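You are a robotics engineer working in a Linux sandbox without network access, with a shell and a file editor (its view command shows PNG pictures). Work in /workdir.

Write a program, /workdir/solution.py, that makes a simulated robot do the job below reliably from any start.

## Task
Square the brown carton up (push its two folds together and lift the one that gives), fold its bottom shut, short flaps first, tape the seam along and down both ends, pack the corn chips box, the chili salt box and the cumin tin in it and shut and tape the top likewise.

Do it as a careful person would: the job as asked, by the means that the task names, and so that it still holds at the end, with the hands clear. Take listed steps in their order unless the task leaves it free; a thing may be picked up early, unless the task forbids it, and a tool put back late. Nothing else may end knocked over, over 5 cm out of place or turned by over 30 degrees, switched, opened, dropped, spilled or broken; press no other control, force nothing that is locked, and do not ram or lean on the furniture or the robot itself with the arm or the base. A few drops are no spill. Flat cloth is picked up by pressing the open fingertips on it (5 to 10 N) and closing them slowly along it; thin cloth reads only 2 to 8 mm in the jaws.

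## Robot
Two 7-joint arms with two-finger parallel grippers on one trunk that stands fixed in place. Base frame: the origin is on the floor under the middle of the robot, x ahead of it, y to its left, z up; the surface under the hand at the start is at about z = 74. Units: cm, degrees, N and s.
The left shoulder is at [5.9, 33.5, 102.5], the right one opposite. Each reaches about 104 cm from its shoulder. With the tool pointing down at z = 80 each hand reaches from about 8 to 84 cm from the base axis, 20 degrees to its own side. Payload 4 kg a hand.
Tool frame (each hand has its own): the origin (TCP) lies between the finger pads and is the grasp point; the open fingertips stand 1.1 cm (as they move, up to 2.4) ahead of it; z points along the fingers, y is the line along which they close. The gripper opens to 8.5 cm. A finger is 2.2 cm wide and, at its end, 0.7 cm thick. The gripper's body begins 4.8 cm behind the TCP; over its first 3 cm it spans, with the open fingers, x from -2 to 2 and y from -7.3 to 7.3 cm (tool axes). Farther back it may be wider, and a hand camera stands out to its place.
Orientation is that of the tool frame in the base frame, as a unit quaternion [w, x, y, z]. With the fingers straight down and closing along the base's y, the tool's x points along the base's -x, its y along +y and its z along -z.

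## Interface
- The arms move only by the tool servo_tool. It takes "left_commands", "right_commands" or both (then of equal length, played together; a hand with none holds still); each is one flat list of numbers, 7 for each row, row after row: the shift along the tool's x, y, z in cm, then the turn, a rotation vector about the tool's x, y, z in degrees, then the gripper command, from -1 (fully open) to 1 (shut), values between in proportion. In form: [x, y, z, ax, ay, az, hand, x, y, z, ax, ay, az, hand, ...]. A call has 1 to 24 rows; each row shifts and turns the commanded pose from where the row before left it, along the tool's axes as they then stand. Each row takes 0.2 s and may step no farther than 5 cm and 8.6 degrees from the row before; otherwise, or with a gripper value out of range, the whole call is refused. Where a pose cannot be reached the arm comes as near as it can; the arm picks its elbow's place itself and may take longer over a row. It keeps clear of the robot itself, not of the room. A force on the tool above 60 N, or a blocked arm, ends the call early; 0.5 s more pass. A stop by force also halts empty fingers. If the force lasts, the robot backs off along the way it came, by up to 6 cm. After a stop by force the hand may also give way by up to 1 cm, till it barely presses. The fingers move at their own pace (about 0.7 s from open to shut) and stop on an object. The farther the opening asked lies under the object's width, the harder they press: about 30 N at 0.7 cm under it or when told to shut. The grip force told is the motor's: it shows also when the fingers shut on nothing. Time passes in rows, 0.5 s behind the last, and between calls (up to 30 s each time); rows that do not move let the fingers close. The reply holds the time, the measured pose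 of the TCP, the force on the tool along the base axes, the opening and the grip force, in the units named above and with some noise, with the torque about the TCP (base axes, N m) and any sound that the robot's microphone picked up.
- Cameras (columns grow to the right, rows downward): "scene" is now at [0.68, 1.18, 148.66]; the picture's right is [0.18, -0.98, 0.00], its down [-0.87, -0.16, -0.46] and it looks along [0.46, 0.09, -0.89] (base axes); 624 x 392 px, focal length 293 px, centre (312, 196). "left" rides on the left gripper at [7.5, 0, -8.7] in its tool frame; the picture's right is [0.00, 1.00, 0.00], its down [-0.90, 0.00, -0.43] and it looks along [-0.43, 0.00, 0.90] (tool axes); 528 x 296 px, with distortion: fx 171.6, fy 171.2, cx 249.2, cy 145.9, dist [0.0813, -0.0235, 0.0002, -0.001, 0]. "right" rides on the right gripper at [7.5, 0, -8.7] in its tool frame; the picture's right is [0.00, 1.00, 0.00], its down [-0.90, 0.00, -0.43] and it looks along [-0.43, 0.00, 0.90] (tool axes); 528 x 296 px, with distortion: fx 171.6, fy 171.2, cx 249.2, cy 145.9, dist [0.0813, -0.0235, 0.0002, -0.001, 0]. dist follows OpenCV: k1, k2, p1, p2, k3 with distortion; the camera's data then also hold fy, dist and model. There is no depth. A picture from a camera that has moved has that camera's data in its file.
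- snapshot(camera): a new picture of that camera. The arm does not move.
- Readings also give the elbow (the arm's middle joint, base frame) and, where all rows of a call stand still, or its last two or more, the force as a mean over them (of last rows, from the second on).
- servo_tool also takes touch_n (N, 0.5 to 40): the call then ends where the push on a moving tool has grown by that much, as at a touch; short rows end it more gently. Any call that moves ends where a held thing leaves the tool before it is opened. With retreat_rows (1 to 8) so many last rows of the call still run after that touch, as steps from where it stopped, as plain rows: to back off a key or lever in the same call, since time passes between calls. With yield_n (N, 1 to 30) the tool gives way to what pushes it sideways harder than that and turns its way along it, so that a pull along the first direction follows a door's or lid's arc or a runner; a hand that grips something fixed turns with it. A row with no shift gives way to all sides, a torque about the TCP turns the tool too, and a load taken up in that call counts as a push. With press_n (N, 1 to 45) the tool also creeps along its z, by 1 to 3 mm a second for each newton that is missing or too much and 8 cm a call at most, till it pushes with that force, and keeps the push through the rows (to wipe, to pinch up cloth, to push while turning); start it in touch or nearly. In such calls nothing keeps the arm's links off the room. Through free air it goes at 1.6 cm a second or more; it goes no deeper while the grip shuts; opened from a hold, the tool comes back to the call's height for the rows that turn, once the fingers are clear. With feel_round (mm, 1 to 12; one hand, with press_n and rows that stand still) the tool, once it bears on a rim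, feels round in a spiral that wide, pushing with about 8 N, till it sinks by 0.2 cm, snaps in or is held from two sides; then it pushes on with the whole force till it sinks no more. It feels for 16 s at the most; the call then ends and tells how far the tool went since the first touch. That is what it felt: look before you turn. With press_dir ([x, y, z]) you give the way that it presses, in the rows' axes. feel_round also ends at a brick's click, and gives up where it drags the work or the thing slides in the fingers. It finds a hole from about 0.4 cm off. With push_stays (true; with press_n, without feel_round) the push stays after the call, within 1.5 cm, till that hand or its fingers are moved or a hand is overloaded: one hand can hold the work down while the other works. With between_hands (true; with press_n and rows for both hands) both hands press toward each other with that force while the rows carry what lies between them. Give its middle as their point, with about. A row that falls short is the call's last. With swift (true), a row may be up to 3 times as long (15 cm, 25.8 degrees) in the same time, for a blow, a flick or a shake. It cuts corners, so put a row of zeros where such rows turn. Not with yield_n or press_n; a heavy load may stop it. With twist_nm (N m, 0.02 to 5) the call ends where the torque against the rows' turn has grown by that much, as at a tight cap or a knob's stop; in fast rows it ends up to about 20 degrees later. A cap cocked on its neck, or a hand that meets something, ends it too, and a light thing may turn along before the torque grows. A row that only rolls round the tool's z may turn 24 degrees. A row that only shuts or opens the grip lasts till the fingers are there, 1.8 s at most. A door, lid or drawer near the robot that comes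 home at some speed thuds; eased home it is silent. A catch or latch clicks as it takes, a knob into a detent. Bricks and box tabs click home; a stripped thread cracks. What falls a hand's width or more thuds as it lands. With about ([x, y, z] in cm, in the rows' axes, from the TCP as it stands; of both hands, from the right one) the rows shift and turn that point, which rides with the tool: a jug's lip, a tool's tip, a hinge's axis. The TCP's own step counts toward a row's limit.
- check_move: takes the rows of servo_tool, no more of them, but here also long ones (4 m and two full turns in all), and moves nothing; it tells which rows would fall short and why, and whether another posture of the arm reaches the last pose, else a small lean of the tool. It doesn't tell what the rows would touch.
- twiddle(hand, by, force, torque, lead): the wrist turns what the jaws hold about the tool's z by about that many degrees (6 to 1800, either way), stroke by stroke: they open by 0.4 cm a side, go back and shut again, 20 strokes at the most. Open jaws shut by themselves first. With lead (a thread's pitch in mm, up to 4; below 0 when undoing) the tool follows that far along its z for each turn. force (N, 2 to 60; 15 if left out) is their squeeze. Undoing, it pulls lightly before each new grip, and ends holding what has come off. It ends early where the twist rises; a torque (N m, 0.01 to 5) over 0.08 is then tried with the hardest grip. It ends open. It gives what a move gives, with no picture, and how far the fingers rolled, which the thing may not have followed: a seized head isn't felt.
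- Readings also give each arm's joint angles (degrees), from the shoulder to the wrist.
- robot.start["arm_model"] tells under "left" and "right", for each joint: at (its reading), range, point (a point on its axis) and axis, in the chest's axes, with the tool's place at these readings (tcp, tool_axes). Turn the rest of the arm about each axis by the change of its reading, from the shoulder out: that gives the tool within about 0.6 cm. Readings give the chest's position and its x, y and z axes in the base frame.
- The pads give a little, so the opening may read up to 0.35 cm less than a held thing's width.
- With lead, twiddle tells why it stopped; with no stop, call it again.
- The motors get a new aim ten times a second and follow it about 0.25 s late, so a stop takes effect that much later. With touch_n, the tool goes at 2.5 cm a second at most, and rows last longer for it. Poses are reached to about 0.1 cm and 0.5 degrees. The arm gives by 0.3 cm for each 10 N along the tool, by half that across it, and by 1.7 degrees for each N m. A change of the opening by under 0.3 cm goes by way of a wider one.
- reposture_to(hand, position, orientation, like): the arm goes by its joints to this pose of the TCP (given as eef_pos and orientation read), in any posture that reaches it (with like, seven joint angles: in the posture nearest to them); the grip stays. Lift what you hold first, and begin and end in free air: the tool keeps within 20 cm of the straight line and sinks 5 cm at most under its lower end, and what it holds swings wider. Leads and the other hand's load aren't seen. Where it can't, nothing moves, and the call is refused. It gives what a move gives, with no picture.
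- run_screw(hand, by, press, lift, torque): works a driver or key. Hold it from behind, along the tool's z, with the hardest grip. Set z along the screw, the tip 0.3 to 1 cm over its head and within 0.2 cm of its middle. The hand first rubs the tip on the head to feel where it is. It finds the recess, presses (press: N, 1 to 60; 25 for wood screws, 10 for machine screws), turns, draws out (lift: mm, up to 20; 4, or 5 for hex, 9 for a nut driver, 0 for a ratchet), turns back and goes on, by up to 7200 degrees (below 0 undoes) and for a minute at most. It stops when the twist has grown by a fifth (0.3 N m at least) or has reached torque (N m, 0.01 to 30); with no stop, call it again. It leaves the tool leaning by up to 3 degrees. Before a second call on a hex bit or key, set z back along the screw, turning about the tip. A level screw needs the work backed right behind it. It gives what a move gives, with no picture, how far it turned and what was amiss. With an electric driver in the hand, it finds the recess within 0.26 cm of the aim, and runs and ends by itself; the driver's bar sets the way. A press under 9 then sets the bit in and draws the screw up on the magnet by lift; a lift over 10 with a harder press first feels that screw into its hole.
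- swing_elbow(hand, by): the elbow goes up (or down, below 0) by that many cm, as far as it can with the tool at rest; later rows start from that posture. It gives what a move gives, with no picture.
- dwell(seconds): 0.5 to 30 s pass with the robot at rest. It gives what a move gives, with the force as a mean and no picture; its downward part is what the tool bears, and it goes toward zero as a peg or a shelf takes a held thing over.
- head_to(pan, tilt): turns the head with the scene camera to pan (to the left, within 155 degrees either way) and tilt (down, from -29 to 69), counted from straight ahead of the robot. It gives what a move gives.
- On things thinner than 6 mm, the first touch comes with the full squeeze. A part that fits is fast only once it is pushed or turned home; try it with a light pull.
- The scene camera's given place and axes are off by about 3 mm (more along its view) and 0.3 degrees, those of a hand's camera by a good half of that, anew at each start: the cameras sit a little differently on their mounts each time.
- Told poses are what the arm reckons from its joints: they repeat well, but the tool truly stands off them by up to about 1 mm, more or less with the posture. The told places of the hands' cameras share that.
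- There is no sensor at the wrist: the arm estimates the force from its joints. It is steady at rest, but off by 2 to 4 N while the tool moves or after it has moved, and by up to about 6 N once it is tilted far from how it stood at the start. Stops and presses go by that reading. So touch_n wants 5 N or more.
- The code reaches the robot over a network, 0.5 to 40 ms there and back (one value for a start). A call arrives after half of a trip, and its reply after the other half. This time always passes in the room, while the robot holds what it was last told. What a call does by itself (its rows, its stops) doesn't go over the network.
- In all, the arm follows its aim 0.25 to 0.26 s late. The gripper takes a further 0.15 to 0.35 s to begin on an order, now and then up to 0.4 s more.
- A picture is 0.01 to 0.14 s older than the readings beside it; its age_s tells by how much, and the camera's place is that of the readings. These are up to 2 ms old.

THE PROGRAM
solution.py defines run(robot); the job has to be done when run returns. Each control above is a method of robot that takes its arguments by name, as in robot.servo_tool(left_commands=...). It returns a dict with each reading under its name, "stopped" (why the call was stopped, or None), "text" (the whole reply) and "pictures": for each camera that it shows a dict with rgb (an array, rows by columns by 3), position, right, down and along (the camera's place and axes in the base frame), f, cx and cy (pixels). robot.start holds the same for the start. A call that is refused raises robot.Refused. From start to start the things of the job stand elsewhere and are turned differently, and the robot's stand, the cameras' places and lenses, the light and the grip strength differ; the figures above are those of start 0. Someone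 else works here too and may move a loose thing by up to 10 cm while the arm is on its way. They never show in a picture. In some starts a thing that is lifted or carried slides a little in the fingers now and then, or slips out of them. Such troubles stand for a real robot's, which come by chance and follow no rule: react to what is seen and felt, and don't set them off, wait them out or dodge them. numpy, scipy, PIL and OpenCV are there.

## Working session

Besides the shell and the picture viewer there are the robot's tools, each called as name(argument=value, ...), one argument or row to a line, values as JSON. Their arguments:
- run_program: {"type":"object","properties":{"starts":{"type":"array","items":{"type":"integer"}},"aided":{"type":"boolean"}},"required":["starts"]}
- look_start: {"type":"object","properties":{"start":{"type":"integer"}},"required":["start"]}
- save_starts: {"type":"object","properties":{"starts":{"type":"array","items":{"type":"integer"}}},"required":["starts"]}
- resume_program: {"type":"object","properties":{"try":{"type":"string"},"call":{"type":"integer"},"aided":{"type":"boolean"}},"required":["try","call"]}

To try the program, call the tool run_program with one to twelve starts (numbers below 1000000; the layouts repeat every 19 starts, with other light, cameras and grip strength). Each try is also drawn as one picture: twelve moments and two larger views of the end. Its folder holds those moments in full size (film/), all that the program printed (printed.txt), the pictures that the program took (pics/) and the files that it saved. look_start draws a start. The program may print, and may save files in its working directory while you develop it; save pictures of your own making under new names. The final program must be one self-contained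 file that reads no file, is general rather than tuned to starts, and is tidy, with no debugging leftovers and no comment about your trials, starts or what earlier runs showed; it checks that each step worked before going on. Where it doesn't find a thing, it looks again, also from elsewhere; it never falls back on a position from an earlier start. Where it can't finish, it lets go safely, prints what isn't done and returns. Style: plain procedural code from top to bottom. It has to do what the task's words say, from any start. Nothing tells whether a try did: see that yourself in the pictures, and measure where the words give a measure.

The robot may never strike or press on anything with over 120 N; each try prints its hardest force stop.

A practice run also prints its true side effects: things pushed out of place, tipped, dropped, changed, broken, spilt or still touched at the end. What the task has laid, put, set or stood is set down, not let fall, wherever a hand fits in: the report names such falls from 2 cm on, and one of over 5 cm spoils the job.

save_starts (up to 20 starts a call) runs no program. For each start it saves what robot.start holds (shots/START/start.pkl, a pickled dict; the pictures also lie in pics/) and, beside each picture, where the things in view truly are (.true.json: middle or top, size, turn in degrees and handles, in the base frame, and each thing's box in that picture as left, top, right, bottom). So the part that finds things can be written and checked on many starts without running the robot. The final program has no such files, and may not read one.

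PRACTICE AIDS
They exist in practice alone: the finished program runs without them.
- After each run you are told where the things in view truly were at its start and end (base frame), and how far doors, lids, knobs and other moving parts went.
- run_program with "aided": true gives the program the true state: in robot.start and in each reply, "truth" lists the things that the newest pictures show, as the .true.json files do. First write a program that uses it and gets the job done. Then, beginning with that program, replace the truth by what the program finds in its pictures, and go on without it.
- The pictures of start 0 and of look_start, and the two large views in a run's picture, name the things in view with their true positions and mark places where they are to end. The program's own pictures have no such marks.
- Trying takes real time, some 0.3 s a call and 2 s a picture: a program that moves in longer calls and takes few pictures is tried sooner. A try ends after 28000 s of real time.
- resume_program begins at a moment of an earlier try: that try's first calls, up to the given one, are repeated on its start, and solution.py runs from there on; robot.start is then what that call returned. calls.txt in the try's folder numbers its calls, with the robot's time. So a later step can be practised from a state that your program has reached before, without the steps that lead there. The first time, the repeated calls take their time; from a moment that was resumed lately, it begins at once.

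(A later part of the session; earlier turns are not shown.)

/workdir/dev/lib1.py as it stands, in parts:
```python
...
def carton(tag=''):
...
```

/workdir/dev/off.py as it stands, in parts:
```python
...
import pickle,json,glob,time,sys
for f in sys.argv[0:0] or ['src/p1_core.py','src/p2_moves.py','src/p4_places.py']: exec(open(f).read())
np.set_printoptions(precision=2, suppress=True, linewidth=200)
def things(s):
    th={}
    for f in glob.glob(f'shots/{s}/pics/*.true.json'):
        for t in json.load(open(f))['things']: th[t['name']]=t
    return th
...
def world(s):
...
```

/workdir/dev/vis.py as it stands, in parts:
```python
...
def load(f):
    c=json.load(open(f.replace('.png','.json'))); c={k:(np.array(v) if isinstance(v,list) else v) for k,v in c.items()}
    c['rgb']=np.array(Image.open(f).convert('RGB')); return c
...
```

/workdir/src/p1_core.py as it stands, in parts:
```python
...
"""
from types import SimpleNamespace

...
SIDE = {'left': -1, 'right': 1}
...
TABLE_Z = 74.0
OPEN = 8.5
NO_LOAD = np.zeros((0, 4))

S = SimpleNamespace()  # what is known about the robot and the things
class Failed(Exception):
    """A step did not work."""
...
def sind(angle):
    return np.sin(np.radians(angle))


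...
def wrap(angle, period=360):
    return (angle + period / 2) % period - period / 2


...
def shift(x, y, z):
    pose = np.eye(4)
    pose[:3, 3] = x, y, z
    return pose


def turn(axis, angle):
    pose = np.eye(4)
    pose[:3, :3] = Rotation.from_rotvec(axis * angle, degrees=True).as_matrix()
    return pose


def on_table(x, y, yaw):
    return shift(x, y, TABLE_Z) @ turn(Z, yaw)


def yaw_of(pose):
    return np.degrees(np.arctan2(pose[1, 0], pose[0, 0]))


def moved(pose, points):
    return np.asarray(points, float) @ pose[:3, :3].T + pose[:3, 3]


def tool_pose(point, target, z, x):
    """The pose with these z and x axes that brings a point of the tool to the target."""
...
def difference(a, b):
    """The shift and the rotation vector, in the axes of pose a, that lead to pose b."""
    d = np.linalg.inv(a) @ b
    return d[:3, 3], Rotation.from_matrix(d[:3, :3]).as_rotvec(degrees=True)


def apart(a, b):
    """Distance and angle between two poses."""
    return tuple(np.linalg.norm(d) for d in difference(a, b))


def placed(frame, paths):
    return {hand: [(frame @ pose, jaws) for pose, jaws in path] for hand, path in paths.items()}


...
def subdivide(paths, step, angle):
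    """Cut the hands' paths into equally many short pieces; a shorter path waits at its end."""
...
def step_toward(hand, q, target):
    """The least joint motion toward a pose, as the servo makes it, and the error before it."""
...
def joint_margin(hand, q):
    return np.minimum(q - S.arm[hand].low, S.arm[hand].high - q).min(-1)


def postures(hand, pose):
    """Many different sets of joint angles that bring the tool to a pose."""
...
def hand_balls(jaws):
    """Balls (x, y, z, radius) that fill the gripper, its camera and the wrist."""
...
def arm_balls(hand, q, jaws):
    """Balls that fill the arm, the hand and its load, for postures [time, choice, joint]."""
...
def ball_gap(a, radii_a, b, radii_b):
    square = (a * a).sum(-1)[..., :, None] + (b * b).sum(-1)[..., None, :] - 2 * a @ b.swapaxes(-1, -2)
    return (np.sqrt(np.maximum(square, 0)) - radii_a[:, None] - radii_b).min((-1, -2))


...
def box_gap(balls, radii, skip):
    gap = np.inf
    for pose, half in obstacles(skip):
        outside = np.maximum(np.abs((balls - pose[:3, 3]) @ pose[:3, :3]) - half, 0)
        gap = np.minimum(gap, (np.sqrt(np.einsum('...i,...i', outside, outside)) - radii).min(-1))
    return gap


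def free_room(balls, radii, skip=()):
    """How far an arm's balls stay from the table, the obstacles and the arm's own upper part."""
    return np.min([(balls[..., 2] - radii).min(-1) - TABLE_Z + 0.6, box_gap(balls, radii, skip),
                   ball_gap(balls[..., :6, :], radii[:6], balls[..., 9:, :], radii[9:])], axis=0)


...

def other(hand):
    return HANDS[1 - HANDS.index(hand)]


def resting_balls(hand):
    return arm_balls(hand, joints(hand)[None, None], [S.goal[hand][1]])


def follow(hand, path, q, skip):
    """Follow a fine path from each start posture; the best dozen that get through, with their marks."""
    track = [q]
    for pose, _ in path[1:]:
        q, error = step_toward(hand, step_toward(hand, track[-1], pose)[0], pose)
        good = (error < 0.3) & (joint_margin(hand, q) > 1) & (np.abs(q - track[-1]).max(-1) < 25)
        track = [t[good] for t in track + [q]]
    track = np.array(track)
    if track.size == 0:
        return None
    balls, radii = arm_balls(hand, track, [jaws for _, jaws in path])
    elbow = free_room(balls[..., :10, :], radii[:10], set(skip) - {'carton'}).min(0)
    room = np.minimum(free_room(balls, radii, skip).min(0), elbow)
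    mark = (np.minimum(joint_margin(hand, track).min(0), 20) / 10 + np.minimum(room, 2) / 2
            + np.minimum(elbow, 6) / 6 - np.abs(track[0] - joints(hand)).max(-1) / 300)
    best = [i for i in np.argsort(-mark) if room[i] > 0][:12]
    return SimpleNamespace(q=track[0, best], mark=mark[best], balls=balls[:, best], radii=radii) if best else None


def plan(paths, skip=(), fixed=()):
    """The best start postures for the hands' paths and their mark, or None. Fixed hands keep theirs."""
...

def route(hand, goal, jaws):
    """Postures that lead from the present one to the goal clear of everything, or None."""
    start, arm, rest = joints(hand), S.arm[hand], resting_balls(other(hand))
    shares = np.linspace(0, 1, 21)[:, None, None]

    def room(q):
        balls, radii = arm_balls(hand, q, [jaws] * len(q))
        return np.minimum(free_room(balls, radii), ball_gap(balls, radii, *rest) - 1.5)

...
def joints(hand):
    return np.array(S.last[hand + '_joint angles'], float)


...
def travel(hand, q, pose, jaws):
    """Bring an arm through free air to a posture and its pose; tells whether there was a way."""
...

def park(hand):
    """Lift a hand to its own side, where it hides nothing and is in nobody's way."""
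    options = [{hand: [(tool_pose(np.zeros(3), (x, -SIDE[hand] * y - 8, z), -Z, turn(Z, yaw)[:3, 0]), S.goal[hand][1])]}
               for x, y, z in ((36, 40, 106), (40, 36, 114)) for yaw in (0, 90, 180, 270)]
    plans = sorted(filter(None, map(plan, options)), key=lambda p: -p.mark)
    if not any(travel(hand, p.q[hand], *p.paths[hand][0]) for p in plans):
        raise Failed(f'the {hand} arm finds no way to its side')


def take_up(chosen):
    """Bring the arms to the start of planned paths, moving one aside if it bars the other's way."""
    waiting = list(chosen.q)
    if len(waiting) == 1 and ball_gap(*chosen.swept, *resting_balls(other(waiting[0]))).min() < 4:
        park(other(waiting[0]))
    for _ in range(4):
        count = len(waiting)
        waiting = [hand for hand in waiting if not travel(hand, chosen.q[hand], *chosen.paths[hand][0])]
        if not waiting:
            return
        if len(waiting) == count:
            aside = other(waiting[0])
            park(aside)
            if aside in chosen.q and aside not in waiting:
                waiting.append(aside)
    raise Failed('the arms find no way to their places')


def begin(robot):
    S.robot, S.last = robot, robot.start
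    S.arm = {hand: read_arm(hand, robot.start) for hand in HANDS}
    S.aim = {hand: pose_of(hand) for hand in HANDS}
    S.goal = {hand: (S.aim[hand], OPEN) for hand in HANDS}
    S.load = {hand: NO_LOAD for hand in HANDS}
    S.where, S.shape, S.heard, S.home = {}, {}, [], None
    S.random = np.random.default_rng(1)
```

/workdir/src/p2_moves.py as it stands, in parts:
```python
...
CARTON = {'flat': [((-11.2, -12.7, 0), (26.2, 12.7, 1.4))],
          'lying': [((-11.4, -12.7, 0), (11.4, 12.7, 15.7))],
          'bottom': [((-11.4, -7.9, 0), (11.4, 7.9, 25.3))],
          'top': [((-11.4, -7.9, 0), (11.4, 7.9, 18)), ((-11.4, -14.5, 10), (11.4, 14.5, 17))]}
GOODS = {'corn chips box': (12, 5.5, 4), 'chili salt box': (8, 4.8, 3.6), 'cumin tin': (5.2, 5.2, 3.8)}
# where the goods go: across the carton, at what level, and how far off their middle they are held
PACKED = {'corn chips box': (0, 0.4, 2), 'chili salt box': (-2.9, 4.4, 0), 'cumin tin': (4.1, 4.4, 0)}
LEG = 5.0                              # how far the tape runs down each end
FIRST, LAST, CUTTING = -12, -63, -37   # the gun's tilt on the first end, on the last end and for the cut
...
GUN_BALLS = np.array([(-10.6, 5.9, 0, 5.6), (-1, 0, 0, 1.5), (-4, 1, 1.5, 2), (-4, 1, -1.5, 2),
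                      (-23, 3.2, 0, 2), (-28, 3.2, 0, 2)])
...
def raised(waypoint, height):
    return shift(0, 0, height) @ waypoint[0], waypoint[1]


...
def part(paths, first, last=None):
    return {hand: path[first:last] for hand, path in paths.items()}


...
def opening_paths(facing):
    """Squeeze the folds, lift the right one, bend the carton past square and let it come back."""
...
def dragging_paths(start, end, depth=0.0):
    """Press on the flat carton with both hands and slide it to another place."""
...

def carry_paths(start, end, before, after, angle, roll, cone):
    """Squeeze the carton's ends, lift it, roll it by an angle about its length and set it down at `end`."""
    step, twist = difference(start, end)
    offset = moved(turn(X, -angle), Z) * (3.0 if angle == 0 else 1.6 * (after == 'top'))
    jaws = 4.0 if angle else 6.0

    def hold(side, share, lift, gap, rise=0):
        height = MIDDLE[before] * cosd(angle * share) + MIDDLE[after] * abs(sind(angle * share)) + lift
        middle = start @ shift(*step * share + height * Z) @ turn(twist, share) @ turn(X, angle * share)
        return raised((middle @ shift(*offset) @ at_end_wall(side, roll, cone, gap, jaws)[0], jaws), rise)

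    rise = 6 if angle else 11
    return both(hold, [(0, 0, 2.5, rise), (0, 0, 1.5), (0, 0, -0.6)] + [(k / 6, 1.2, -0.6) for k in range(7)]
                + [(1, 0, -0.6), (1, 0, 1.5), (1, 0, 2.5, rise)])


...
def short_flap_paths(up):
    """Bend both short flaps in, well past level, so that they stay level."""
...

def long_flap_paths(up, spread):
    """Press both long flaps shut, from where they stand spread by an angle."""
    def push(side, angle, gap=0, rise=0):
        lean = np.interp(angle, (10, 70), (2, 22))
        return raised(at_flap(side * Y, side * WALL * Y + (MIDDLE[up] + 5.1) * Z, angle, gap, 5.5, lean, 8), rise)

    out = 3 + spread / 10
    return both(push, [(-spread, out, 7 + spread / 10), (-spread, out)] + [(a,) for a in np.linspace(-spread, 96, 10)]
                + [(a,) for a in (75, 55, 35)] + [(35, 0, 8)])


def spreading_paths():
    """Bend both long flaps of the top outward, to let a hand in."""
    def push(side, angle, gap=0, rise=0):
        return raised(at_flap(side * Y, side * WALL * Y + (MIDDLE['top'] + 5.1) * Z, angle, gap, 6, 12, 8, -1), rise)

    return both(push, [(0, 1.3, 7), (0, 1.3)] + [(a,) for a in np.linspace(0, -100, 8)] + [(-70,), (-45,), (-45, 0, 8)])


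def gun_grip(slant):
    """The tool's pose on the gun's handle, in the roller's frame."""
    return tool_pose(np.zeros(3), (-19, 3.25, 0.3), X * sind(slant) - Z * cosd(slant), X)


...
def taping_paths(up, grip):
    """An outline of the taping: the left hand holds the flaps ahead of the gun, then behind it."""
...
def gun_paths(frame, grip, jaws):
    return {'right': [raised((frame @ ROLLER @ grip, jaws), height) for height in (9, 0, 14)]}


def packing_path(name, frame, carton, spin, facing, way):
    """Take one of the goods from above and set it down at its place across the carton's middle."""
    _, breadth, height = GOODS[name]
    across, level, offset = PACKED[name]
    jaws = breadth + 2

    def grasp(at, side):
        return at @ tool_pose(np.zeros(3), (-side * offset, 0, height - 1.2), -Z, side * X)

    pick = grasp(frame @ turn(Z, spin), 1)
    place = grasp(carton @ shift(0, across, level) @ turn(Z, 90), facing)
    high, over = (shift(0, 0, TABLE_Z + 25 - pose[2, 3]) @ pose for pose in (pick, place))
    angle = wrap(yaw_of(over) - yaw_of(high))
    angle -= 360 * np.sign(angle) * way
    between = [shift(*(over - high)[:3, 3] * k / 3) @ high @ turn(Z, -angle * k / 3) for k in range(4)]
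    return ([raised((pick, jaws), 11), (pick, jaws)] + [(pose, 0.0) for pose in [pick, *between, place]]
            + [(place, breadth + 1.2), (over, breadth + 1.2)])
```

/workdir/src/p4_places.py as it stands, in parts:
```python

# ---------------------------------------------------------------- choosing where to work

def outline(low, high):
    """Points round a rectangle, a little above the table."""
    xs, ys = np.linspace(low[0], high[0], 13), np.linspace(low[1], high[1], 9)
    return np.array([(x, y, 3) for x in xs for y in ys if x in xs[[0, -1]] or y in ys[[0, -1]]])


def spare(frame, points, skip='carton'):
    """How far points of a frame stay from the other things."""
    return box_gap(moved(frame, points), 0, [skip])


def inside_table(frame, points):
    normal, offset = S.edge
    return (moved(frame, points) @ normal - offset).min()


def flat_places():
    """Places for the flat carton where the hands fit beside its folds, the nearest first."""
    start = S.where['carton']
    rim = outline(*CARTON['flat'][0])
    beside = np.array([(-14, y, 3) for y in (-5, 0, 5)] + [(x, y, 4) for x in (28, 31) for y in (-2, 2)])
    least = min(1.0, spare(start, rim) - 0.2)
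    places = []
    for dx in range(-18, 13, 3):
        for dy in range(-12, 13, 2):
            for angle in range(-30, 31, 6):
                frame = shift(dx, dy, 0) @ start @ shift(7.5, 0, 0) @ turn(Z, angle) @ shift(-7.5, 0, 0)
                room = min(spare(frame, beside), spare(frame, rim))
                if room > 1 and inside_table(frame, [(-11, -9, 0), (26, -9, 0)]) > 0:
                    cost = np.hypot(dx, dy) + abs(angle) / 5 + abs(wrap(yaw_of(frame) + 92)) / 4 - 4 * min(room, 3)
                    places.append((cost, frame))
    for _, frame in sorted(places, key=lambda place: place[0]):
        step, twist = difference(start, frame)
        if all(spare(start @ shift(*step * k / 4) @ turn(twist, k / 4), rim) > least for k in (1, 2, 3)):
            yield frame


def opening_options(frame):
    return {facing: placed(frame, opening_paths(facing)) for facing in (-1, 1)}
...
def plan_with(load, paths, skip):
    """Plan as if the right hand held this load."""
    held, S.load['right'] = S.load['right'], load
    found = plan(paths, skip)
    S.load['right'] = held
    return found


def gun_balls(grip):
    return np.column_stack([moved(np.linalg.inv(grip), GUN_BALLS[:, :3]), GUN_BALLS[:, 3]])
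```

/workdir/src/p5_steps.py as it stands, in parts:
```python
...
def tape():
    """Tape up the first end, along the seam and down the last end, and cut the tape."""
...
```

```bash
cd /workdir && cat > dev/t1.py <<'EOF'
exec(open('dev/off.py').read())
f=lambda p: f'{p.mark:.1f}' if p else ' - '
for s in range(19):
    world(s); g=S.where['tape gun']
    print(s,g[:2,3],round(yaw_of(g)),[f(plan(gun_paths(g,gun_grip(a),5.5),['tape gun'])) for a in (10,20,30,40)])
world(3); del S.where['tape gun']
for a in (24,34,44):
    out=[]
    for fr in [(38,-15,-130),(41,-13,-130),(42,-18,-125),(44,-12,-135),(46,-15,-140),(42,-21,-135),(38,-21,-125)]:
        out.append('/'.join(f(plan_with(gun_balls(gun_grip(a)), placed(on_table(*fr), taping_paths(up, gun_grip(a))), ['carton', 'tape gun'])) for up in ('bottom','top')))
    print(a,out)
EOF
time python3 dev/t1.py
```

```text
0 [ 47.4 -52.3] 25 ['3.7', '3.8', '3.8', '3.8']
1 [ 54.8 -52.2] 25 ['3.7', '3.8', '3.8', '3.8']
2 [ 41.6 -58. ] 16 ['3.5', '3.6', '3.6', '3.6']
3 [ 46.9 -51.8] -11 ['3.6', '3.0', '2.2', ' - ']
4 [ 53.7 -49.3] 10 ['3.7', '3.7', '3.8', '3.4']
5 [ 55.2 -48.6] -1 ['3.6', '3.7', '3.5', '2.8']
6 [ 54.  -49.4] 12 ['3.6', '3.6', '3.6', '3.3']
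7 [ 50.6 -44.8] 7 ['3.7', '3.5', '2.8', '2.1']
8 [ 58.7 -51.3] 3 ['3.6', '3.7', '3.7', '3.7']
9 [ 51.9 -46.2] -13 ['3.6', '3.3', '2.3', ' - ']
10 [ 89. -30.] 40 [' - ', ' - ', '3.7', '3.8']
11 [ 45.1 -44.4] 8 ['3.3', '2.6', '2.0', ' - ']
12 [ 51.  -48.2] 0 ['3.7', '3.6', '2.8', '2.2']
13 [ 54.5 -51.3] -3 ['3.6', '3.7', '3.6', '2.9']
14 [ 46.  -53.5] 18 ['3.7', '3.8', '3.8', '3.7']
15 [ 46.2 -47.4] 4 ['3.6', '2.9', '2.2', ' - ']
16 [ 47.4 -48.1] 10 ['3.7', '3.4', '2.8', '2.4']
17 [ 56.9 -50.1] -4 ['3.6', '3.7', '3.7', '3.0']
18 [ 57.  -56.4] 12 ['3.7', '3.7', '3.8', '3.7']
24 ['3.3/4.0', '2.9/3.7', ' - / - ', '2.5/3.6', '2.3/3.5', '2.6/3.5', ' - / - ']
34 ['3.7/4.3', '3.1/4.1', ' - /2.9', '2.8/4.0', '2.6/3.9', '2.6/4.0', ' - /2.6']
44 ['4.0/4.3', '3.4/4.3', ' - /3.5', '3.1/4.3', '3.0/4.3', '3.0/4.3', ' - /3.1']
real	0m12.091s
user	0m11.000s
sys	0m1.259s
```

```bash
cd /workdir && python3 - <<'EOF'
p='src/p1_core.py'; s=open(p).read()
i=s.index('def follow('); j=s.index('def route(')
s=s[:i]+'''def follow(hand, path, skip):
    """Postures from which the arm gets through a fine path, each with a mark from 0 (barely) to 1 (easily)."""
    track = [postures(hand, path[0][0])]
    for pose, _ in path[1:]:
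        q, error = step_toward(hand, step_toward(hand, track[-1], pose)[0], pose)
        good = (error < 0.3) & (joint_margin(hand, q) > 1) & (np.abs(q - track[-1]).max(-1) < 25)
        track = [t[good] for t in track + [q]]
        if not good.any():
            return None
    track = np.array(track)
    if track.size == 0:
        return None
    balls, radii = arm_balls(hand, track, [jaws for _, jaws in path])
    marks = np.minimum([joint_margin(hand, track).min(0) / 15,
                        free_room(balls[..., :10, :], radii[:10], set(skip) - {'carton'}).min(0) / 4,
                        own_gap(balls, radii).min(0) / 3,
                        np.full(len(track[0]), box_gap(balls[:, 0, 10:], radii[10:], skip).min() / 1.5)], 1.3)
    effort = np.abs((track[0] - joints(hand)) * (1, 1.5, 0.8, 1, 0.5, 0.6, 0.3)).max(-1) / 500
    mark, liking = np.minimum(marks.min(0), 1), marks.mean(0) / 2 - effort
    best = [i for i in np.argsort(-mark - liking) if mark[i] > 0][:20]
    if not best or (balls[:, 0, 10:, 2] - radii[10:]).min() < TABLE_Z - 0.6:
        return None
    return SimpleNamespace(q=track[0, best], mark=mark[best], liking=liking[best], balls=balls[:, best], radii=radii)


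def plan(paths, skip=()):
    """Start postures for the hands' paths, the best first, and their mark; None if there are none."""
    found = []
    for hand, path in subdivide(paths, 3.0, 7.0).items():
        found.append(follow(hand, path, skip))
        if not found[-1]:
            return None
    a, b = found[0], found[-1]
    mark, liking = a.mark, a.liking
    if len(found) == 2:
        if ball_gap(a.balls[:, 0, 10:], a.radii[10:], b.balls[:, 0, 10:], b.radii[10:]).min() < 0:
            return None
        gap = np.array([np.minimum(ball_gap(a.balls[:, [i], :10], a.radii[:10], b.balls, b.radii),
                                   ball_gap(a.balls[:, [i]], a.radii, b.balls[:, :, :10], b.radii[:10])).min(0)
                        for i in range(len(a.q))])
        mark, liking = np.minimum(np.minimum.outer(a.mark, b.mark), gap / 3), np.add.outer(a.liking, b.liking) / 2
    ranked = [index for index in sorted(np.ndindex(mark.shape), key=lambda i: -mark[i] - liking[i]) if mark[index] > 0]
    if not ranked:
        return None
    starts = []
    for index in ranked:
        q = np.array([arm.q[i] for arm, i in zip(found, index)])
        if len(starts) < 6 and all(np.abs(q - earlier).max() > 30 for earlier in starts):
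            starts.append(q)
    return SimpleNamespace(starts=[dict(zip(paths, q)) for q in starts], paths=paths, mark=mark.max(),
                           rank=(mark + liking).max(), swept=(a.balls[:, 0], a.radii))


def best_plan(options, skip=(), enough=0.9):
    """The best plan for one of several alternative paths, with that alternative's key, or None."""
    best = None
    for key, paths in options.items():
        found = plan(paths, skip)
        if found and (best is None or found.rank > best.rank):
            best, found.key = found, key
            if best.mark >= enough:
                break
    return best


def mark_of(found):
    return found.mark if found else 0


'''+s[j:]
i=s.index('def free_room('); j=s.index('def other(')
s=s[:i]+'''def own_gap(balls, radii):
    """How far an arm's wrist and hand stay from its upper part."""
    return ball_gap(balls[..., :6, :], radii[:6], balls[..., 9:, :], radii[9:])


def free_room(balls, radii, skip=()):
    """How far an arm's balls stay from the table, the obstacles and the arm's own upper part."""
    return np.min([(balls[..., 2] - radii).min(-1) - TABLE_Z + 0.6, box_gap(balls, radii, skip),
                   own_gap(balls, radii)], axis=0)


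def hand_room(waypoint, skip):
    balls = hand_balls(waypoint[1])
    return box_gap(moved(waypoint[0], balls[:, :3]), balls[:, 3], skip)


'''+s[j:]
i=s.index('def park('); j=s.index('def begin(')
s=s[:i]+'''def park(hand):
    """Lift a hand to its own side, where it hides nothing and is in nobody's way."""
    spots = [tool_pose(np.zeros(3), (x, -SIDE[hand] * y - 8, z), -Z, turn(Z, yaw)[:3, 0])
             for x, y, z in ((36, 42, 106), (40, 38, 114)) for yaw in (0, 90, 180, 270)]
    if any(apart(S.aim[hand], pose)[0] < 1 for pose in spots):
        return
    plans = filter(None, (plan({hand: [(pose, S.goal[hand][1])]}) for pose in spots))
    if not any(travel(hand, p.starts[0][hand], *p.paths[hand][0]) for p in sorted(plans, key=lambda p: -p.rank)):
        raise Failed(f'the {hand} arm finds no way to its side')


def take_up(chosen):
    """Bring the arms to the start of planned paths, moving one aside if it bars the other's way."""
    hands = list(chosen.paths)
    if len(hands) == 1 and ball_gap(*chosen.swept, *resting_balls(other(hands[0]))).min() < 5:
        park(other(hands[0]))
    for aside in (None, *HANDS):
        if aside:
            park(aside)
        for start in chosen.starts:
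            waiting = hands
            for _ in hands:
                waiting = [hand for hand in waiting if not travel(hand, start[hand], *chosen.paths[hand][0])]
            if not waiting:
                return
    raise Failed('the arms find no way to their places')


'''+s[j:]
open(p,'w').write(s)

p='src/p2_moves.py'; s=open(p).read()
s=s.replace("PACKED = {'corn chips box': (0, 0.4, 2), 'chili salt box': (-2.9, 4.4, 0), 'cumin tin': (4.1, 4.4, 0)}","PACKED = {'corn chips box': (0, 0.4, 2), 'chili salt box': (2.8, 4.4, 0), 'cumin tin': (-4.1, 4.4, 0)}")
s=s.replace("TABLE_Z + 25 - pose[2, 3]","TABLE_Z + 23.5 - pose[2, 3]")
open(p,'w').write(s)

open('src/p4_places.py','w').write('''

# ---------------------------------------------------------------- choosing where to work

def patch(low, high, height=3):
    """Points all over a rectangle, a little above the table."""
    xs, ys = (np.linspace(a, b, 2 + int((b - a) / 2.5)) for a, b in zip(low[:2], high))
    return np.array([(x, y, height) for x in xs for y in ys])


def spare(frame, points, skip='carton'):
    """How far points of a frame stay from the other things."""
    return box_gap(moved(frame, points), 0, [skip])


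def free_way(start, end, points):
    """Whether points of the carton come no nearer than 1 cm to another thing on its way."""
    step, twist = difference(start, end)
    least = min(1.0, spare(start, points) - 0.2)
    return all(spare(start @ shift(*step * k / 8) @ turn(twist, k / 8), points) > least for k in range(1, 9))


def inside_table(frame, points):
    normal, offset = S.edge
    return (moved(frame, points) @ normal - offset).min()


def plan_with(load, paths, skip):
    """Plan as if the right hand held this load."""
    held, S.load['right'] = S.load['right'], load
    found = plan(paths, skip)
    S.load['right'] = held
    return found


def gun_balls(grip):
    return np.column_stack([moved(np.linalg.inv(grip), GUN_BALLS[:, :3]), GUN_BALLS[:, 3]])


def opening_options(frame):
    return {facing: placed(frame, opening_paths(facing)) for facing in (-1, 1)}


def rolling_options(frame, before, after, angle):
    return {(roll, cone): carry_paths(frame, frame, before, after, angle, -np.sign(angle) * roll, cone)
            for cone in (28, 38) for roll in (55, 35, 20, 70)}


def sliding_options(start, end, up):
    return {(roll, cone): carry_paths(start, end, up, up, 0, roll, cone) for cone in (80, 86) for roll in (0, -15, 15)}


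def packing_options(name, frame, carton):
    """Ways to pack one of the goods in which the hand fits beside it."""
    spins = range(0, 360, 45 if name == 'cumin tin' else 180)
    paths = {(hand, spin, facing, way): packing_path(name, frame, carton, spin, facing, way)
             for hand in HANDS for way in (0, 1) for spin in spins for facing in (1, -1)}
    return {key: {key[0]: path} for key, path in paths.items()
            if min(hand_room(raised(path[1], height), [name]) for height in (0, 4, 8)) > 0.5}


def grid(xs, ys, yaws, wanted):
    """Frames on the table, the most like the wanted (x, y, yaw) first."""
    places = sorted(((x, y, yaw) for x in xs for y in ys for yaw in yaws),
                    key=lambda place: np.linalg.norm(np.subtract(place, wanted) * (1, 0.7, 0.4)))
    return [on_table(*place) for place in places]


def first_good(frames, plans, most=40):
    """The first frame whose plans are all good; failing that, the best of the first few, or None."""
    best, best_mark = None, 0.1
    for count, frame in enumerate(frames):
        mark = 1
        for found in plans(frame):
            mark = min(mark, mark_of(found))
            if mark <= best_mark:
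                break
        if mark > best_mark:
            best, best_mark = frame, mark
        if best_mark >= GOOD or count >= (5 * most if best is None else most):
            break
    return best


def choose_flat_place():
    """The nearest place to which the flat carton can be slid so that the hands fit beside its folds."""
    start = S.where['carton']
    area = patch(*CARTON['flat'][0])
    beside = np.array([(-14, y, 3) for y in (-5, 0, 5)] + [(x, y, 4) for x in (28, 31) for y in (-2, 2)])
    places = []
    for dx in range(-18, 13, 3):
        for dy in range(-14, 15, 2):
            for angle in range(-30, 31, 6):
                frame = shift(dx, dy, 0) @ start @ shift(7.5, 0, 0) @ turn(Z, angle) @ shift(-7.5, 0, 0)
                room = spare(frame, np.vstack([area, beside]))
                if room > 1 and inside_table(frame, [(-11, -9, 0), (26, -9, 0)]) > 0:
                    cost = np.hypot(dx, dy) + abs(angle) / 5 + abs(wrap(yaw_of(frame) + 92)) / 4 - 4 * min(room, 3)
                    places.append((cost, frame))

    def plans(frame):
        yield best_plan(opening_options(frame), ['carton'], GOOD)
        yield plan(dragging_paths(start, frame), ['carton'])

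    return first_good((frame for _, frame in sorted(places, key=lambda place: place[0])
                       if free_way(start, frame, area)), plans)


def carton_places(frames, half_size):
    """Those frames where the carton stands on the table, with so much room round its middle, and can be slid to."""
    area, room = patch((-11.4, -8), (11.4, 8)), patch(np.negative(half_size), half_size)
    return (frame for frame in frames if inside_table(frame, [(-11.4, 0, 0), (11.4, 0, 0)]) > 1.5
            and inside_table(frame, area) > -4 and spare(frame, room) > 1 and free_way(S.where['carton'], frame, area))


def sealing_grid():
    return grid(range(32, 60, 2), range(-33, 9, 3), range(-155, -114, 5), (40, -14, -130))


def way_to(frame):
    if frame is not S.where['carton']:
        yield best_plan(sliding_options(S.where['carton'], frame, S.stance), ['carton'], GOOD)


def sealing_plans(frame):
    grip = gun_grip(SLANTS[0] + SAG)
    yield plan_with(gun_balls(grip), placed(frame, taping_paths(S.stance, grip)), ['carton', 'tape gun'])
    yield plan(placed(frame, short_flap_paths(S.stance)), ['carton'])
    yield plan(placed(frame, long_flap_paths(S.stance)), ['carton'])


def choose_sealing_place():
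    """Where both arms can fold and tape."""
    return first_good(carton_places([S.where['carton']] + sealing_grid(), (15, 10)),
                      lambda frame: chain(sealing_plans(frame), way_to(frame)), 60)


def choose_rolling_place(rolls):
    """Where both arms can roll the carton."""
    def plans(frame):
        for roll in reversed(rolls):
            yield best_plan(rolling_options(frame, *roll), ['carton'], GOOD)

    frames = [S.where['carton']] + grid(range(36, 68, 3), range(-33, 4, 3), range(-102, -70, 6), (42, -19, -96))
    return first_good(carton_places(frames, (16, 14)), lambda frame: chain(plans(frame), way_to(frame)))


def choose_packing_place(names):
    """Where the top flaps can be spread and a hand can bring these goods."""
    def plans(frame):
        here, S.where['carton'] = S.where['carton'], frame
        options = {name: packing_options(name, S.where[name], frame) for name in names}
        S.where['carton'] = here
        if not all(options.values()):
            yield None
        for name in names:
            yield best_plan(options[name], [name, 'carton'], GOOD)
        yield plan(placed(frame, spreading_paths()), ['carton'])

    frames = grid(range(32, 60, 3), range(-33, 1, 3), range(-150, -79, 10), (39, -16, -125))
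    return first_good(carton_places(frames, (14, 10)), lambda frame: chain(plans(frame), way_to(frame)))


def choose_gun_place():
    """Where the gun is easy to take, and out of the arms' way while they turn the carton."""
    area = patch((-15.4, -6.3), (15.4, 6.3))
    frames = (frame for frame in grid(range(38, 100, 4), range(-78, -30, 4), range(-15, 61, 15), (54, -72, 15))
              if 4 < inside_table(frame, area) < 28 and spare(frame, area, 'tape gun') > 12)
    return first_good(frames, lambda frame: (plan_with(NO_LOAD, gun_paths(frame, gun_grip(slant), 5.5), ['tape gun'])
                                             for slant in (SLANTS[0], SLANTS[-2])))
''')
p='src/p1_core.py'; s=open(p).read()
s=s.replace("from types import","from itertools import chain\nfrom types import").replace("OPEN = 8.5\n","OPEN = 8.5\nGOOD = 0.6  # a plan with this mark is good enough\n")
open(p,'w').write(s)
p='src/p2_moves.py'; s=open(p).read()
s=s.replace("LEG = 5.0 ","SPREAD = 58                            # how far the top's long flaps stay bent outward for packing\nSLANTS, SAG = (40, 30, 20, 10, 0), 4   # the hand's slant on the gun's handle, best first; the lifted gun's sag\nLEG = 5.0 ")
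s=s.replace('''def long_flap_paths(up, spread):
    """Press both long flaps shut, from where they stand spread by an angle."""''','''def long_flap_paths(up):
    """Press both long flaps shut."""''').replace("    out = 3 + spread / 10\n","    spread = SPREAD * (up == 'top')\n    out = 3 + spread / 10\n")
open(p,'w').write(s)
EOF
cat > dev/t1.py <<'EOF'
exec(open('dev/off.py').read())
fr=lambda f: 'NONE' if f is None else f'({f[0,3]:.0f},{f[1,3]:.0f},{yaw_of(f):.0f})'
_fg=first_good
def first_good(frames,plans,most=40):
    n=[0]
    def P(f): n[0]+=1; return plans(f)
    f=_fg(frames,P,most); global info
    info=fr(f)+(f' m{min(mark_of(p) for p in plans(f)):.2f}' if f is not None else '')+f' n{n[0]}'; return f
def carton_is(st,f): S.stance,S.where['carton'],S.shape['carton']=st,f,CARTON[st]
for s in map(int,sys.argv[1:]):
    world(s); t=time.time(); out=[]; S.stance='flat'
    try:
        m=mark_of(best_plan(opening_options(S.where['carton']),['carton'])); out.append(f'open{m:.2f}')
        if m<0.45:
            f=choose_flat_place()
            if f is None: S.where['tape gun']=choose_gun_place(); out.append('GUN'); f=choose_flat_place()
            out.append('flat'+info); carton_is('flat',f)
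        carton_is('lying',S.where['carton']@shift(11.3,0,0))
        f=choose_rolling_place([('lying','bottom',-90)]); out.append('roll'+info); carton_is('bottom',f)
        f=choose_sealing_place(); out.append('seal'+info); carton_is('bottom',f)
        S.where['tape gun']=choose_gun_place(); out.append('gun'+info)
        f=choose_rolling_place([('bottom','lying',90),('lying','top',90)]); out.append('roll'+info); carton_is('top',f)
        f=choose_packing_place(list(GOODS)); out.append('pack'+info); carton_is('top',f)
        for n in GOODS: del S.where[n]
        f=choose_sealing_place(); out.append('seal'+info)
    except Exception as e: out.append(repr(e)[:60])
    print(s,f'{time.time()-t:.0f}s',' '.join(out),flush=True)
EOF
export OMP_NUM_THREADS=1 OPENBLAS_NUM_THREADS=1; (timeout 560 python3 dev/t1.py 0 1 2 3 4 5 6 7 8 > /tmp/a.txt 2>&1 &  timeout 560 python3 dev/t1.py 9 10 11 12 13 14 15 16 17 18 > /tmp/b.txt 2>&1; wait); cat /tmp/a.txt /tmp/b.txt
```

```text
0 7s open0.54 roll(37,-20,-102) m0.76 n1 seal(40,-15,-130) m0.65 n2 gun(54,-74,15) m1.00 n1 roll(42,-18,-96) m0.65 n2 pack(38,-15,-130) m0.65 n1 seal(40,-15,-130) m0.66 n2
1 9s open0.00 GUN flat(45,-21,-92) m1.00 n1 roll(45,-32,-92) m0.72 n1 sealNONE n301 ValueError('matmul: Input operand 0 does not have enough dim
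2 11s open0.00 flat(53,-20,-117) m1.00 n2 roll(48,-30,-117) m0.74 n1 sealNONE n301 ValueError('matmul: Input operand 0 does not have enough dim
3 7s open1.00 roll(42,-18,-96) m1.00 n2 seal(40,-15,-130) m0.66 n2 gun(54,-74,15) m1.00 n1 roll(42,-18,-96) m0.65 n1 pack(38,-15,-130) m0.82 n1 seal(40,-15,-130) m0.66 n2
4 9s open0.00 flat(33,-14,-85) m0.73 n2 roll(42,-18,-96) m1.00 n2 seal(38,-15,-130) m0.75 n2 gun(54,-74,15) m1.00 n1 roll(42,-18,-96) m0.75 n1 pack(38,-18,-120) m1.00 n4 seal(40,-15,-130) m0.66 n2
5 8s open0.54 roll(37,-27,-109) m0.92 n1 seal(40,-18,-130) m0.64 n3 gun(54,-74,15) m1.00 n1 roll(39,-21,-96) m0.64 n3 pack(38,-15,-120) m0.97 n1 seal(40,-15,-130) m0.66 n2
6 71s open0.00 flat(42,-14,-84) m1.00 n1 roll(42,-18,-96) m0.75 n2 seal(40,-15,-130) m0.66 n2 gun(54,-74,15) m1.00 n1 roll(42,-18,-96) m0.65 n1 pack(41,-24,-130) m0.49 n41 seal(40,-12,-130) m0.51 n61
7 10s open0.41 flat(37,-13,-79) m1.00 n6 roll(42,-18,-96) m1.00 n1 seal(40,-15,-130) m0.65 n2 gun(54,-74,15) m1.00 n1 roll(42,-18,-96) m0.65 n1 pack(38,-15,-130) m0.82 n1 seal(40,-15,-130) m0.66 n2
8 10s open0.00 flat(39,-16,-97) m0.95 n1 roll(38,-28,-97) m0.84 n1 seal(38,-15,-130) m0.76 n2 gun(54,-74,15) m1.00 n1 roll(42,-21,-96) m0.76 n2 pack(38,-15,-130) m0.82 n1 seal(40,-15,-130) m0.66 n2
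9 27s open0.00 GUN flat(53,-14,-100) m1.00 n1 roll(51,-26,-100) m1.00 n1 seal(42,-18,-135) m0.65 n2 gun(54,-74,15) m1.00 n1 roll(42,-24,-96) m0.70 n1 pack(38,-24,-110) m0.34 n41 seal(40,-15,-130) m0.66 n2
10 6s open0.00 flat(62,-1,-80) m1.00 n3 roll(60,-21,-96) m0.98 n3 sealNONE n45 ValueError('matmul: Input operand 0 does not have enough dim
11 10s open0.00 flat(32,-10,-82) m0.20 n4 roll(42,-18,-96) m1.00 n2 seal(40,-15,-130) m0.65 n2 gun(54,-74,15) m1.00 n1 roll(42,-18,-96) m0.65 n2 pack(38,-15,-130) m0.82 n1 seal(40,-15,-130) m0.66 n2
12 8s open1.00 roll(42,-18,-96) m0.74 n2 seal(40,-15,-130) m0.66 n2 gun(54,-74,15) m1.00 n1 roll(42,-18,-96) m0.65 n2 pack(38,-15,-130) m0.82 n1 seal(40,-15,-130) m0.66 n2
13 8s open0.10 flat(37,-11,-93) m0.89 n1 roll(37,-22,-93) m0.74 n1 seal(40,-15,-130) m0.65 n2 gun(54,-74,15) m1.00 n1 roll(42,-18,-96) m0.65 n2 pack(38,-15,-130) m0.82 n1 seal(40,-15,-130) m0.66 n2
14 7s open1.00 roll(42,-18,-96) m0.75 n2 seal(40,-15,-130) m0.66 n2 gun(54,-74,15) m1.00 n1 roll(42,-18,-96) m0.65 n2 pack(38,-18,-130) m0.60 n3 seal(40,-15,-130) m0.66 n2
15 8s open0.00 flat(35,-15,-83) m0.13 n2 roll(42,-18,-96) m1.00 n1 seal(40,-18,-130) m0.63 n2 gun(54,-74,15) m1.00 n1 roll(42,-18,-96) m0.63 n1 pack(38,-18,-120) m1.00 n2 seal(40,-15,-130) m0.66 n2
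16 12s open0.00 flat(32,-15,-78) m0.96 n4 roll(42,-18,-96) m1.00 n2 seal(40,-18,-130) m0.63 n2 gun(54,-74,15) m1.00 n1 roll(42,-21,-102) m0.63 n4 pack(38,-18,-130) m0.83 n1 seal(40,-15,-130) m0.66 n2
17 7s open0.82 roll(42,-18,-96) m0.75 n2 seal(40,-15,-130) m0.65 n2 gun(54,-74,15) m1.00 n1 roll(42,-18,-96) m0.65 n2 pack(38,-15,-130) m0.81 n1 seal(40,-15,-130) m0.66 n2
18 7s open0.87 roll(42,-24,-96) m1.00 n1 seal(42,-18,-135) m0.65 n2 gun(54,-74,15) m1.00 n1 roll(42,-24,-96) m0.64 n1 pack(41,-24,-120) m0.67 n5 seal(42,-15,-130) m0.84 n2
```

```bash
cd /workdir && python3 - <<'EOF'
p='src/p4_places.py'; s=open(p).read()
s=s.replace('''    return {(roll, cone): carry_paths(start, end, up, up, 0, roll, cone) for cone in (80, 86) for roll in (0, -15, 15)}''','''    lift = 1.2 if free_way(start, end, patch((-12, -8.5), (12, 8.5))) else 7
    return {(roll, cone): carry_paths(start, end, up, up, 0, roll, cone, lift)
            for cone in (80, 86) for roll in (0, -15, 15)}''')
s=s.replace('''    area, room = patch((-11.4, -8), (11.4, 8)), patch(np.negative(half_size), half_size)''','''    area, room = patch((-11.4, -8), (11.4, 8), 7), patch(np.negative(half_size), half_size)''')
s=s.replace("inside_table(frame, area) > -4","inside_table(frame, area) > -4")
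s=s.replace("def first_good(frames, plans, most=40):","def first_good(frames, plans, most=40, least=0.1):").replace("best, best_mark = None, 0.1","best, best_mark = None, least")
s=s.replace("def choose_flat_place():","def choose_flat_place(least):").replace("if free_way(start, frame, area)), plans)","if free_way(start, frame, area)), plans, 20, least)")
open(p,'w').write(s)
p='src/p2_moves.py'; s=open(p).read()
s=s.replace("def carry_paths(start, end, before, after, angle, roll, cone):","def carry_paths(start, end, before, after, angle, roll, cone, lift=1.2):")
s=s.replace("def hold(side, share, lift, gap, rise=0):","def hold(side, share, above, gap, rise=0):").replace("abs(sind(angle * share)) + lift","abs(sind(angle * share)) + above")
s=s.replace("[(k / 6, 1.2, -0.6) for k in range(7)]","[(k / 6, lift, -0.6) for k in range(7)]")
open(p,'w').write(s)
p='dev/t1.py'; s=open(p).read()
s=s.replace("most=40):","*a):").replace("P,most)","P,*a)").replace("f=choose_flat_place()\n            if","f=choose_flat_place(.5)\n            if").replace("f=choose_flat_place()","f=choose_flat_place(.1)")
open(p,'w').write(s)
EOF
export OMP_NUM_THREADS=1 OPENBLAS_NUM_THREADS=1; (timeout 560 python3 dev/t1.py 1 2 11 15 > /tmp/a.txt 2>&1 &  timeout 560 python3 dev/t1.py 9 10 6 > /tmp/b.txt 2>&1; wait); cat /tmp/a.txt /tmp/b.txt; python3 - <<'EOF'
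exec(open('dev/off.py').read())
for s in (1,2,6,9,10):
    world(s); print(s,S.edge[1],{n[:7]:(round(p[0,3]),round(p[1,3]),round(yaw_of(p))) for n,p in S.where.items()})
EOF
```

```text
1 10s open0.00 GUN flat(45,-21,-92) m1.00 n1 roll(45,-32,-92) m0.72 n1 sealNONE n301 ValueError('matmul: Input operand 0 does not have enough dim
2 12s open0.00 flat(53,-20,-117) m1.00 n2 roll(48,-30,-117) m0.74 n1 sealNONE n301 ValueError('matmul: Input operand 0 does not have enough dim
11 10s open0.00 GUN flat(39,-12,-88) m1.00 n1 roll(39,-24,-88) m0.65 n1 seal(40,-15,-130) m0.65 n2 gun(54,-74,15) m1.00 n1 roll(42,-18,-96) m0.65 n2 pack(38,-15,-130) m0.82 n1 seal(40,-15,-130) m0.66 n2
15 9s open0.00 GUN flat(39,-17,-89) m1.00 n1 roll(39,-28,-89) m0.62 n1 seal(40,-18,-130) m0.63 n2 gun(54,-74,15) m1.00 n1 roll(42,-18,-96) m0.63 n1 pack(38,-18,-120) m1.00 n2 seal(40,-15,-130) m0.66 n2
9 29s open0.00 GUN flat(53,-14,-100) m1.00 n1 roll(51,-26,-100) m1.00 n1 seal(42,-18,-135) m0.65 n2 gun(54,-74,15) m1.00 n1 roll(42,-24,-96) m0.70 n1 pack(38,-24,-110) m0.34 n41 seal(40,-15,-130) m0.66 n2
10 6s open0.00 flat(62,-1,-80) m1.00 n3 roll(60,-21,-96) m0.98 n3 sealNONE n45 ValueError('matmul: Input operand 0 does not have enough dim
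6 69s open0.00 flat(42,-14,-84) m1.00 n1 roll(42,-18,-96) m0.75 n2 seal(40,-15,-130) m0.66 n2 gun(54,-74,15) m1.00 n1 roll(42,-18,-96) m0.65 n1 pack(41,-24,-130) m0.49 n41 seal(40,-12,-130) m0.51 n61
1 31 {'carton': (44, -17, -86), 'tape gu': (55, -52, 25), 'leaflet': (93, -13, -82), 'corn ch': (46, 9, 28), 'chili s': (61, 2, -126), 'cumin t': (49, -1, 165)}
2 22 {'carton': (42, -23, -99), 'tape gu': (42, -58, 16), 'leaflet': (81, -18, -89), 'corn ch': (29, 2, 65), 'chili s': (51, 4, -12), 'cumin t': (42, -5, -28)}
6 21 {'carton': (40, -16, -72), 'tape gu': (54, -49, 12), 'leaflet': (71, -11, -92), 'corn ch': (30, 9, -116), 'chili s': (40, 12, -113), 'cumin t': (53, 13, -19)}
9 25 {'carton': (52, -14, -88), 'tape gu': (52, -46, -13), 'leaflet': (85, -14, -81), 'corn ch': (33, -2, -3), 'chili s': (38, 6, -1), 'cumin t': (52, 7, -15)}
10 14.3 {'carton': (63, -7, -56), 'tape gu': (89, -30, 40), 'leaflet': (79, 24, -35), 'corn ch': (53, 18, -163), 'chili s': (40, -6, 177), 'cumin t': (42, 5, -131)}
```

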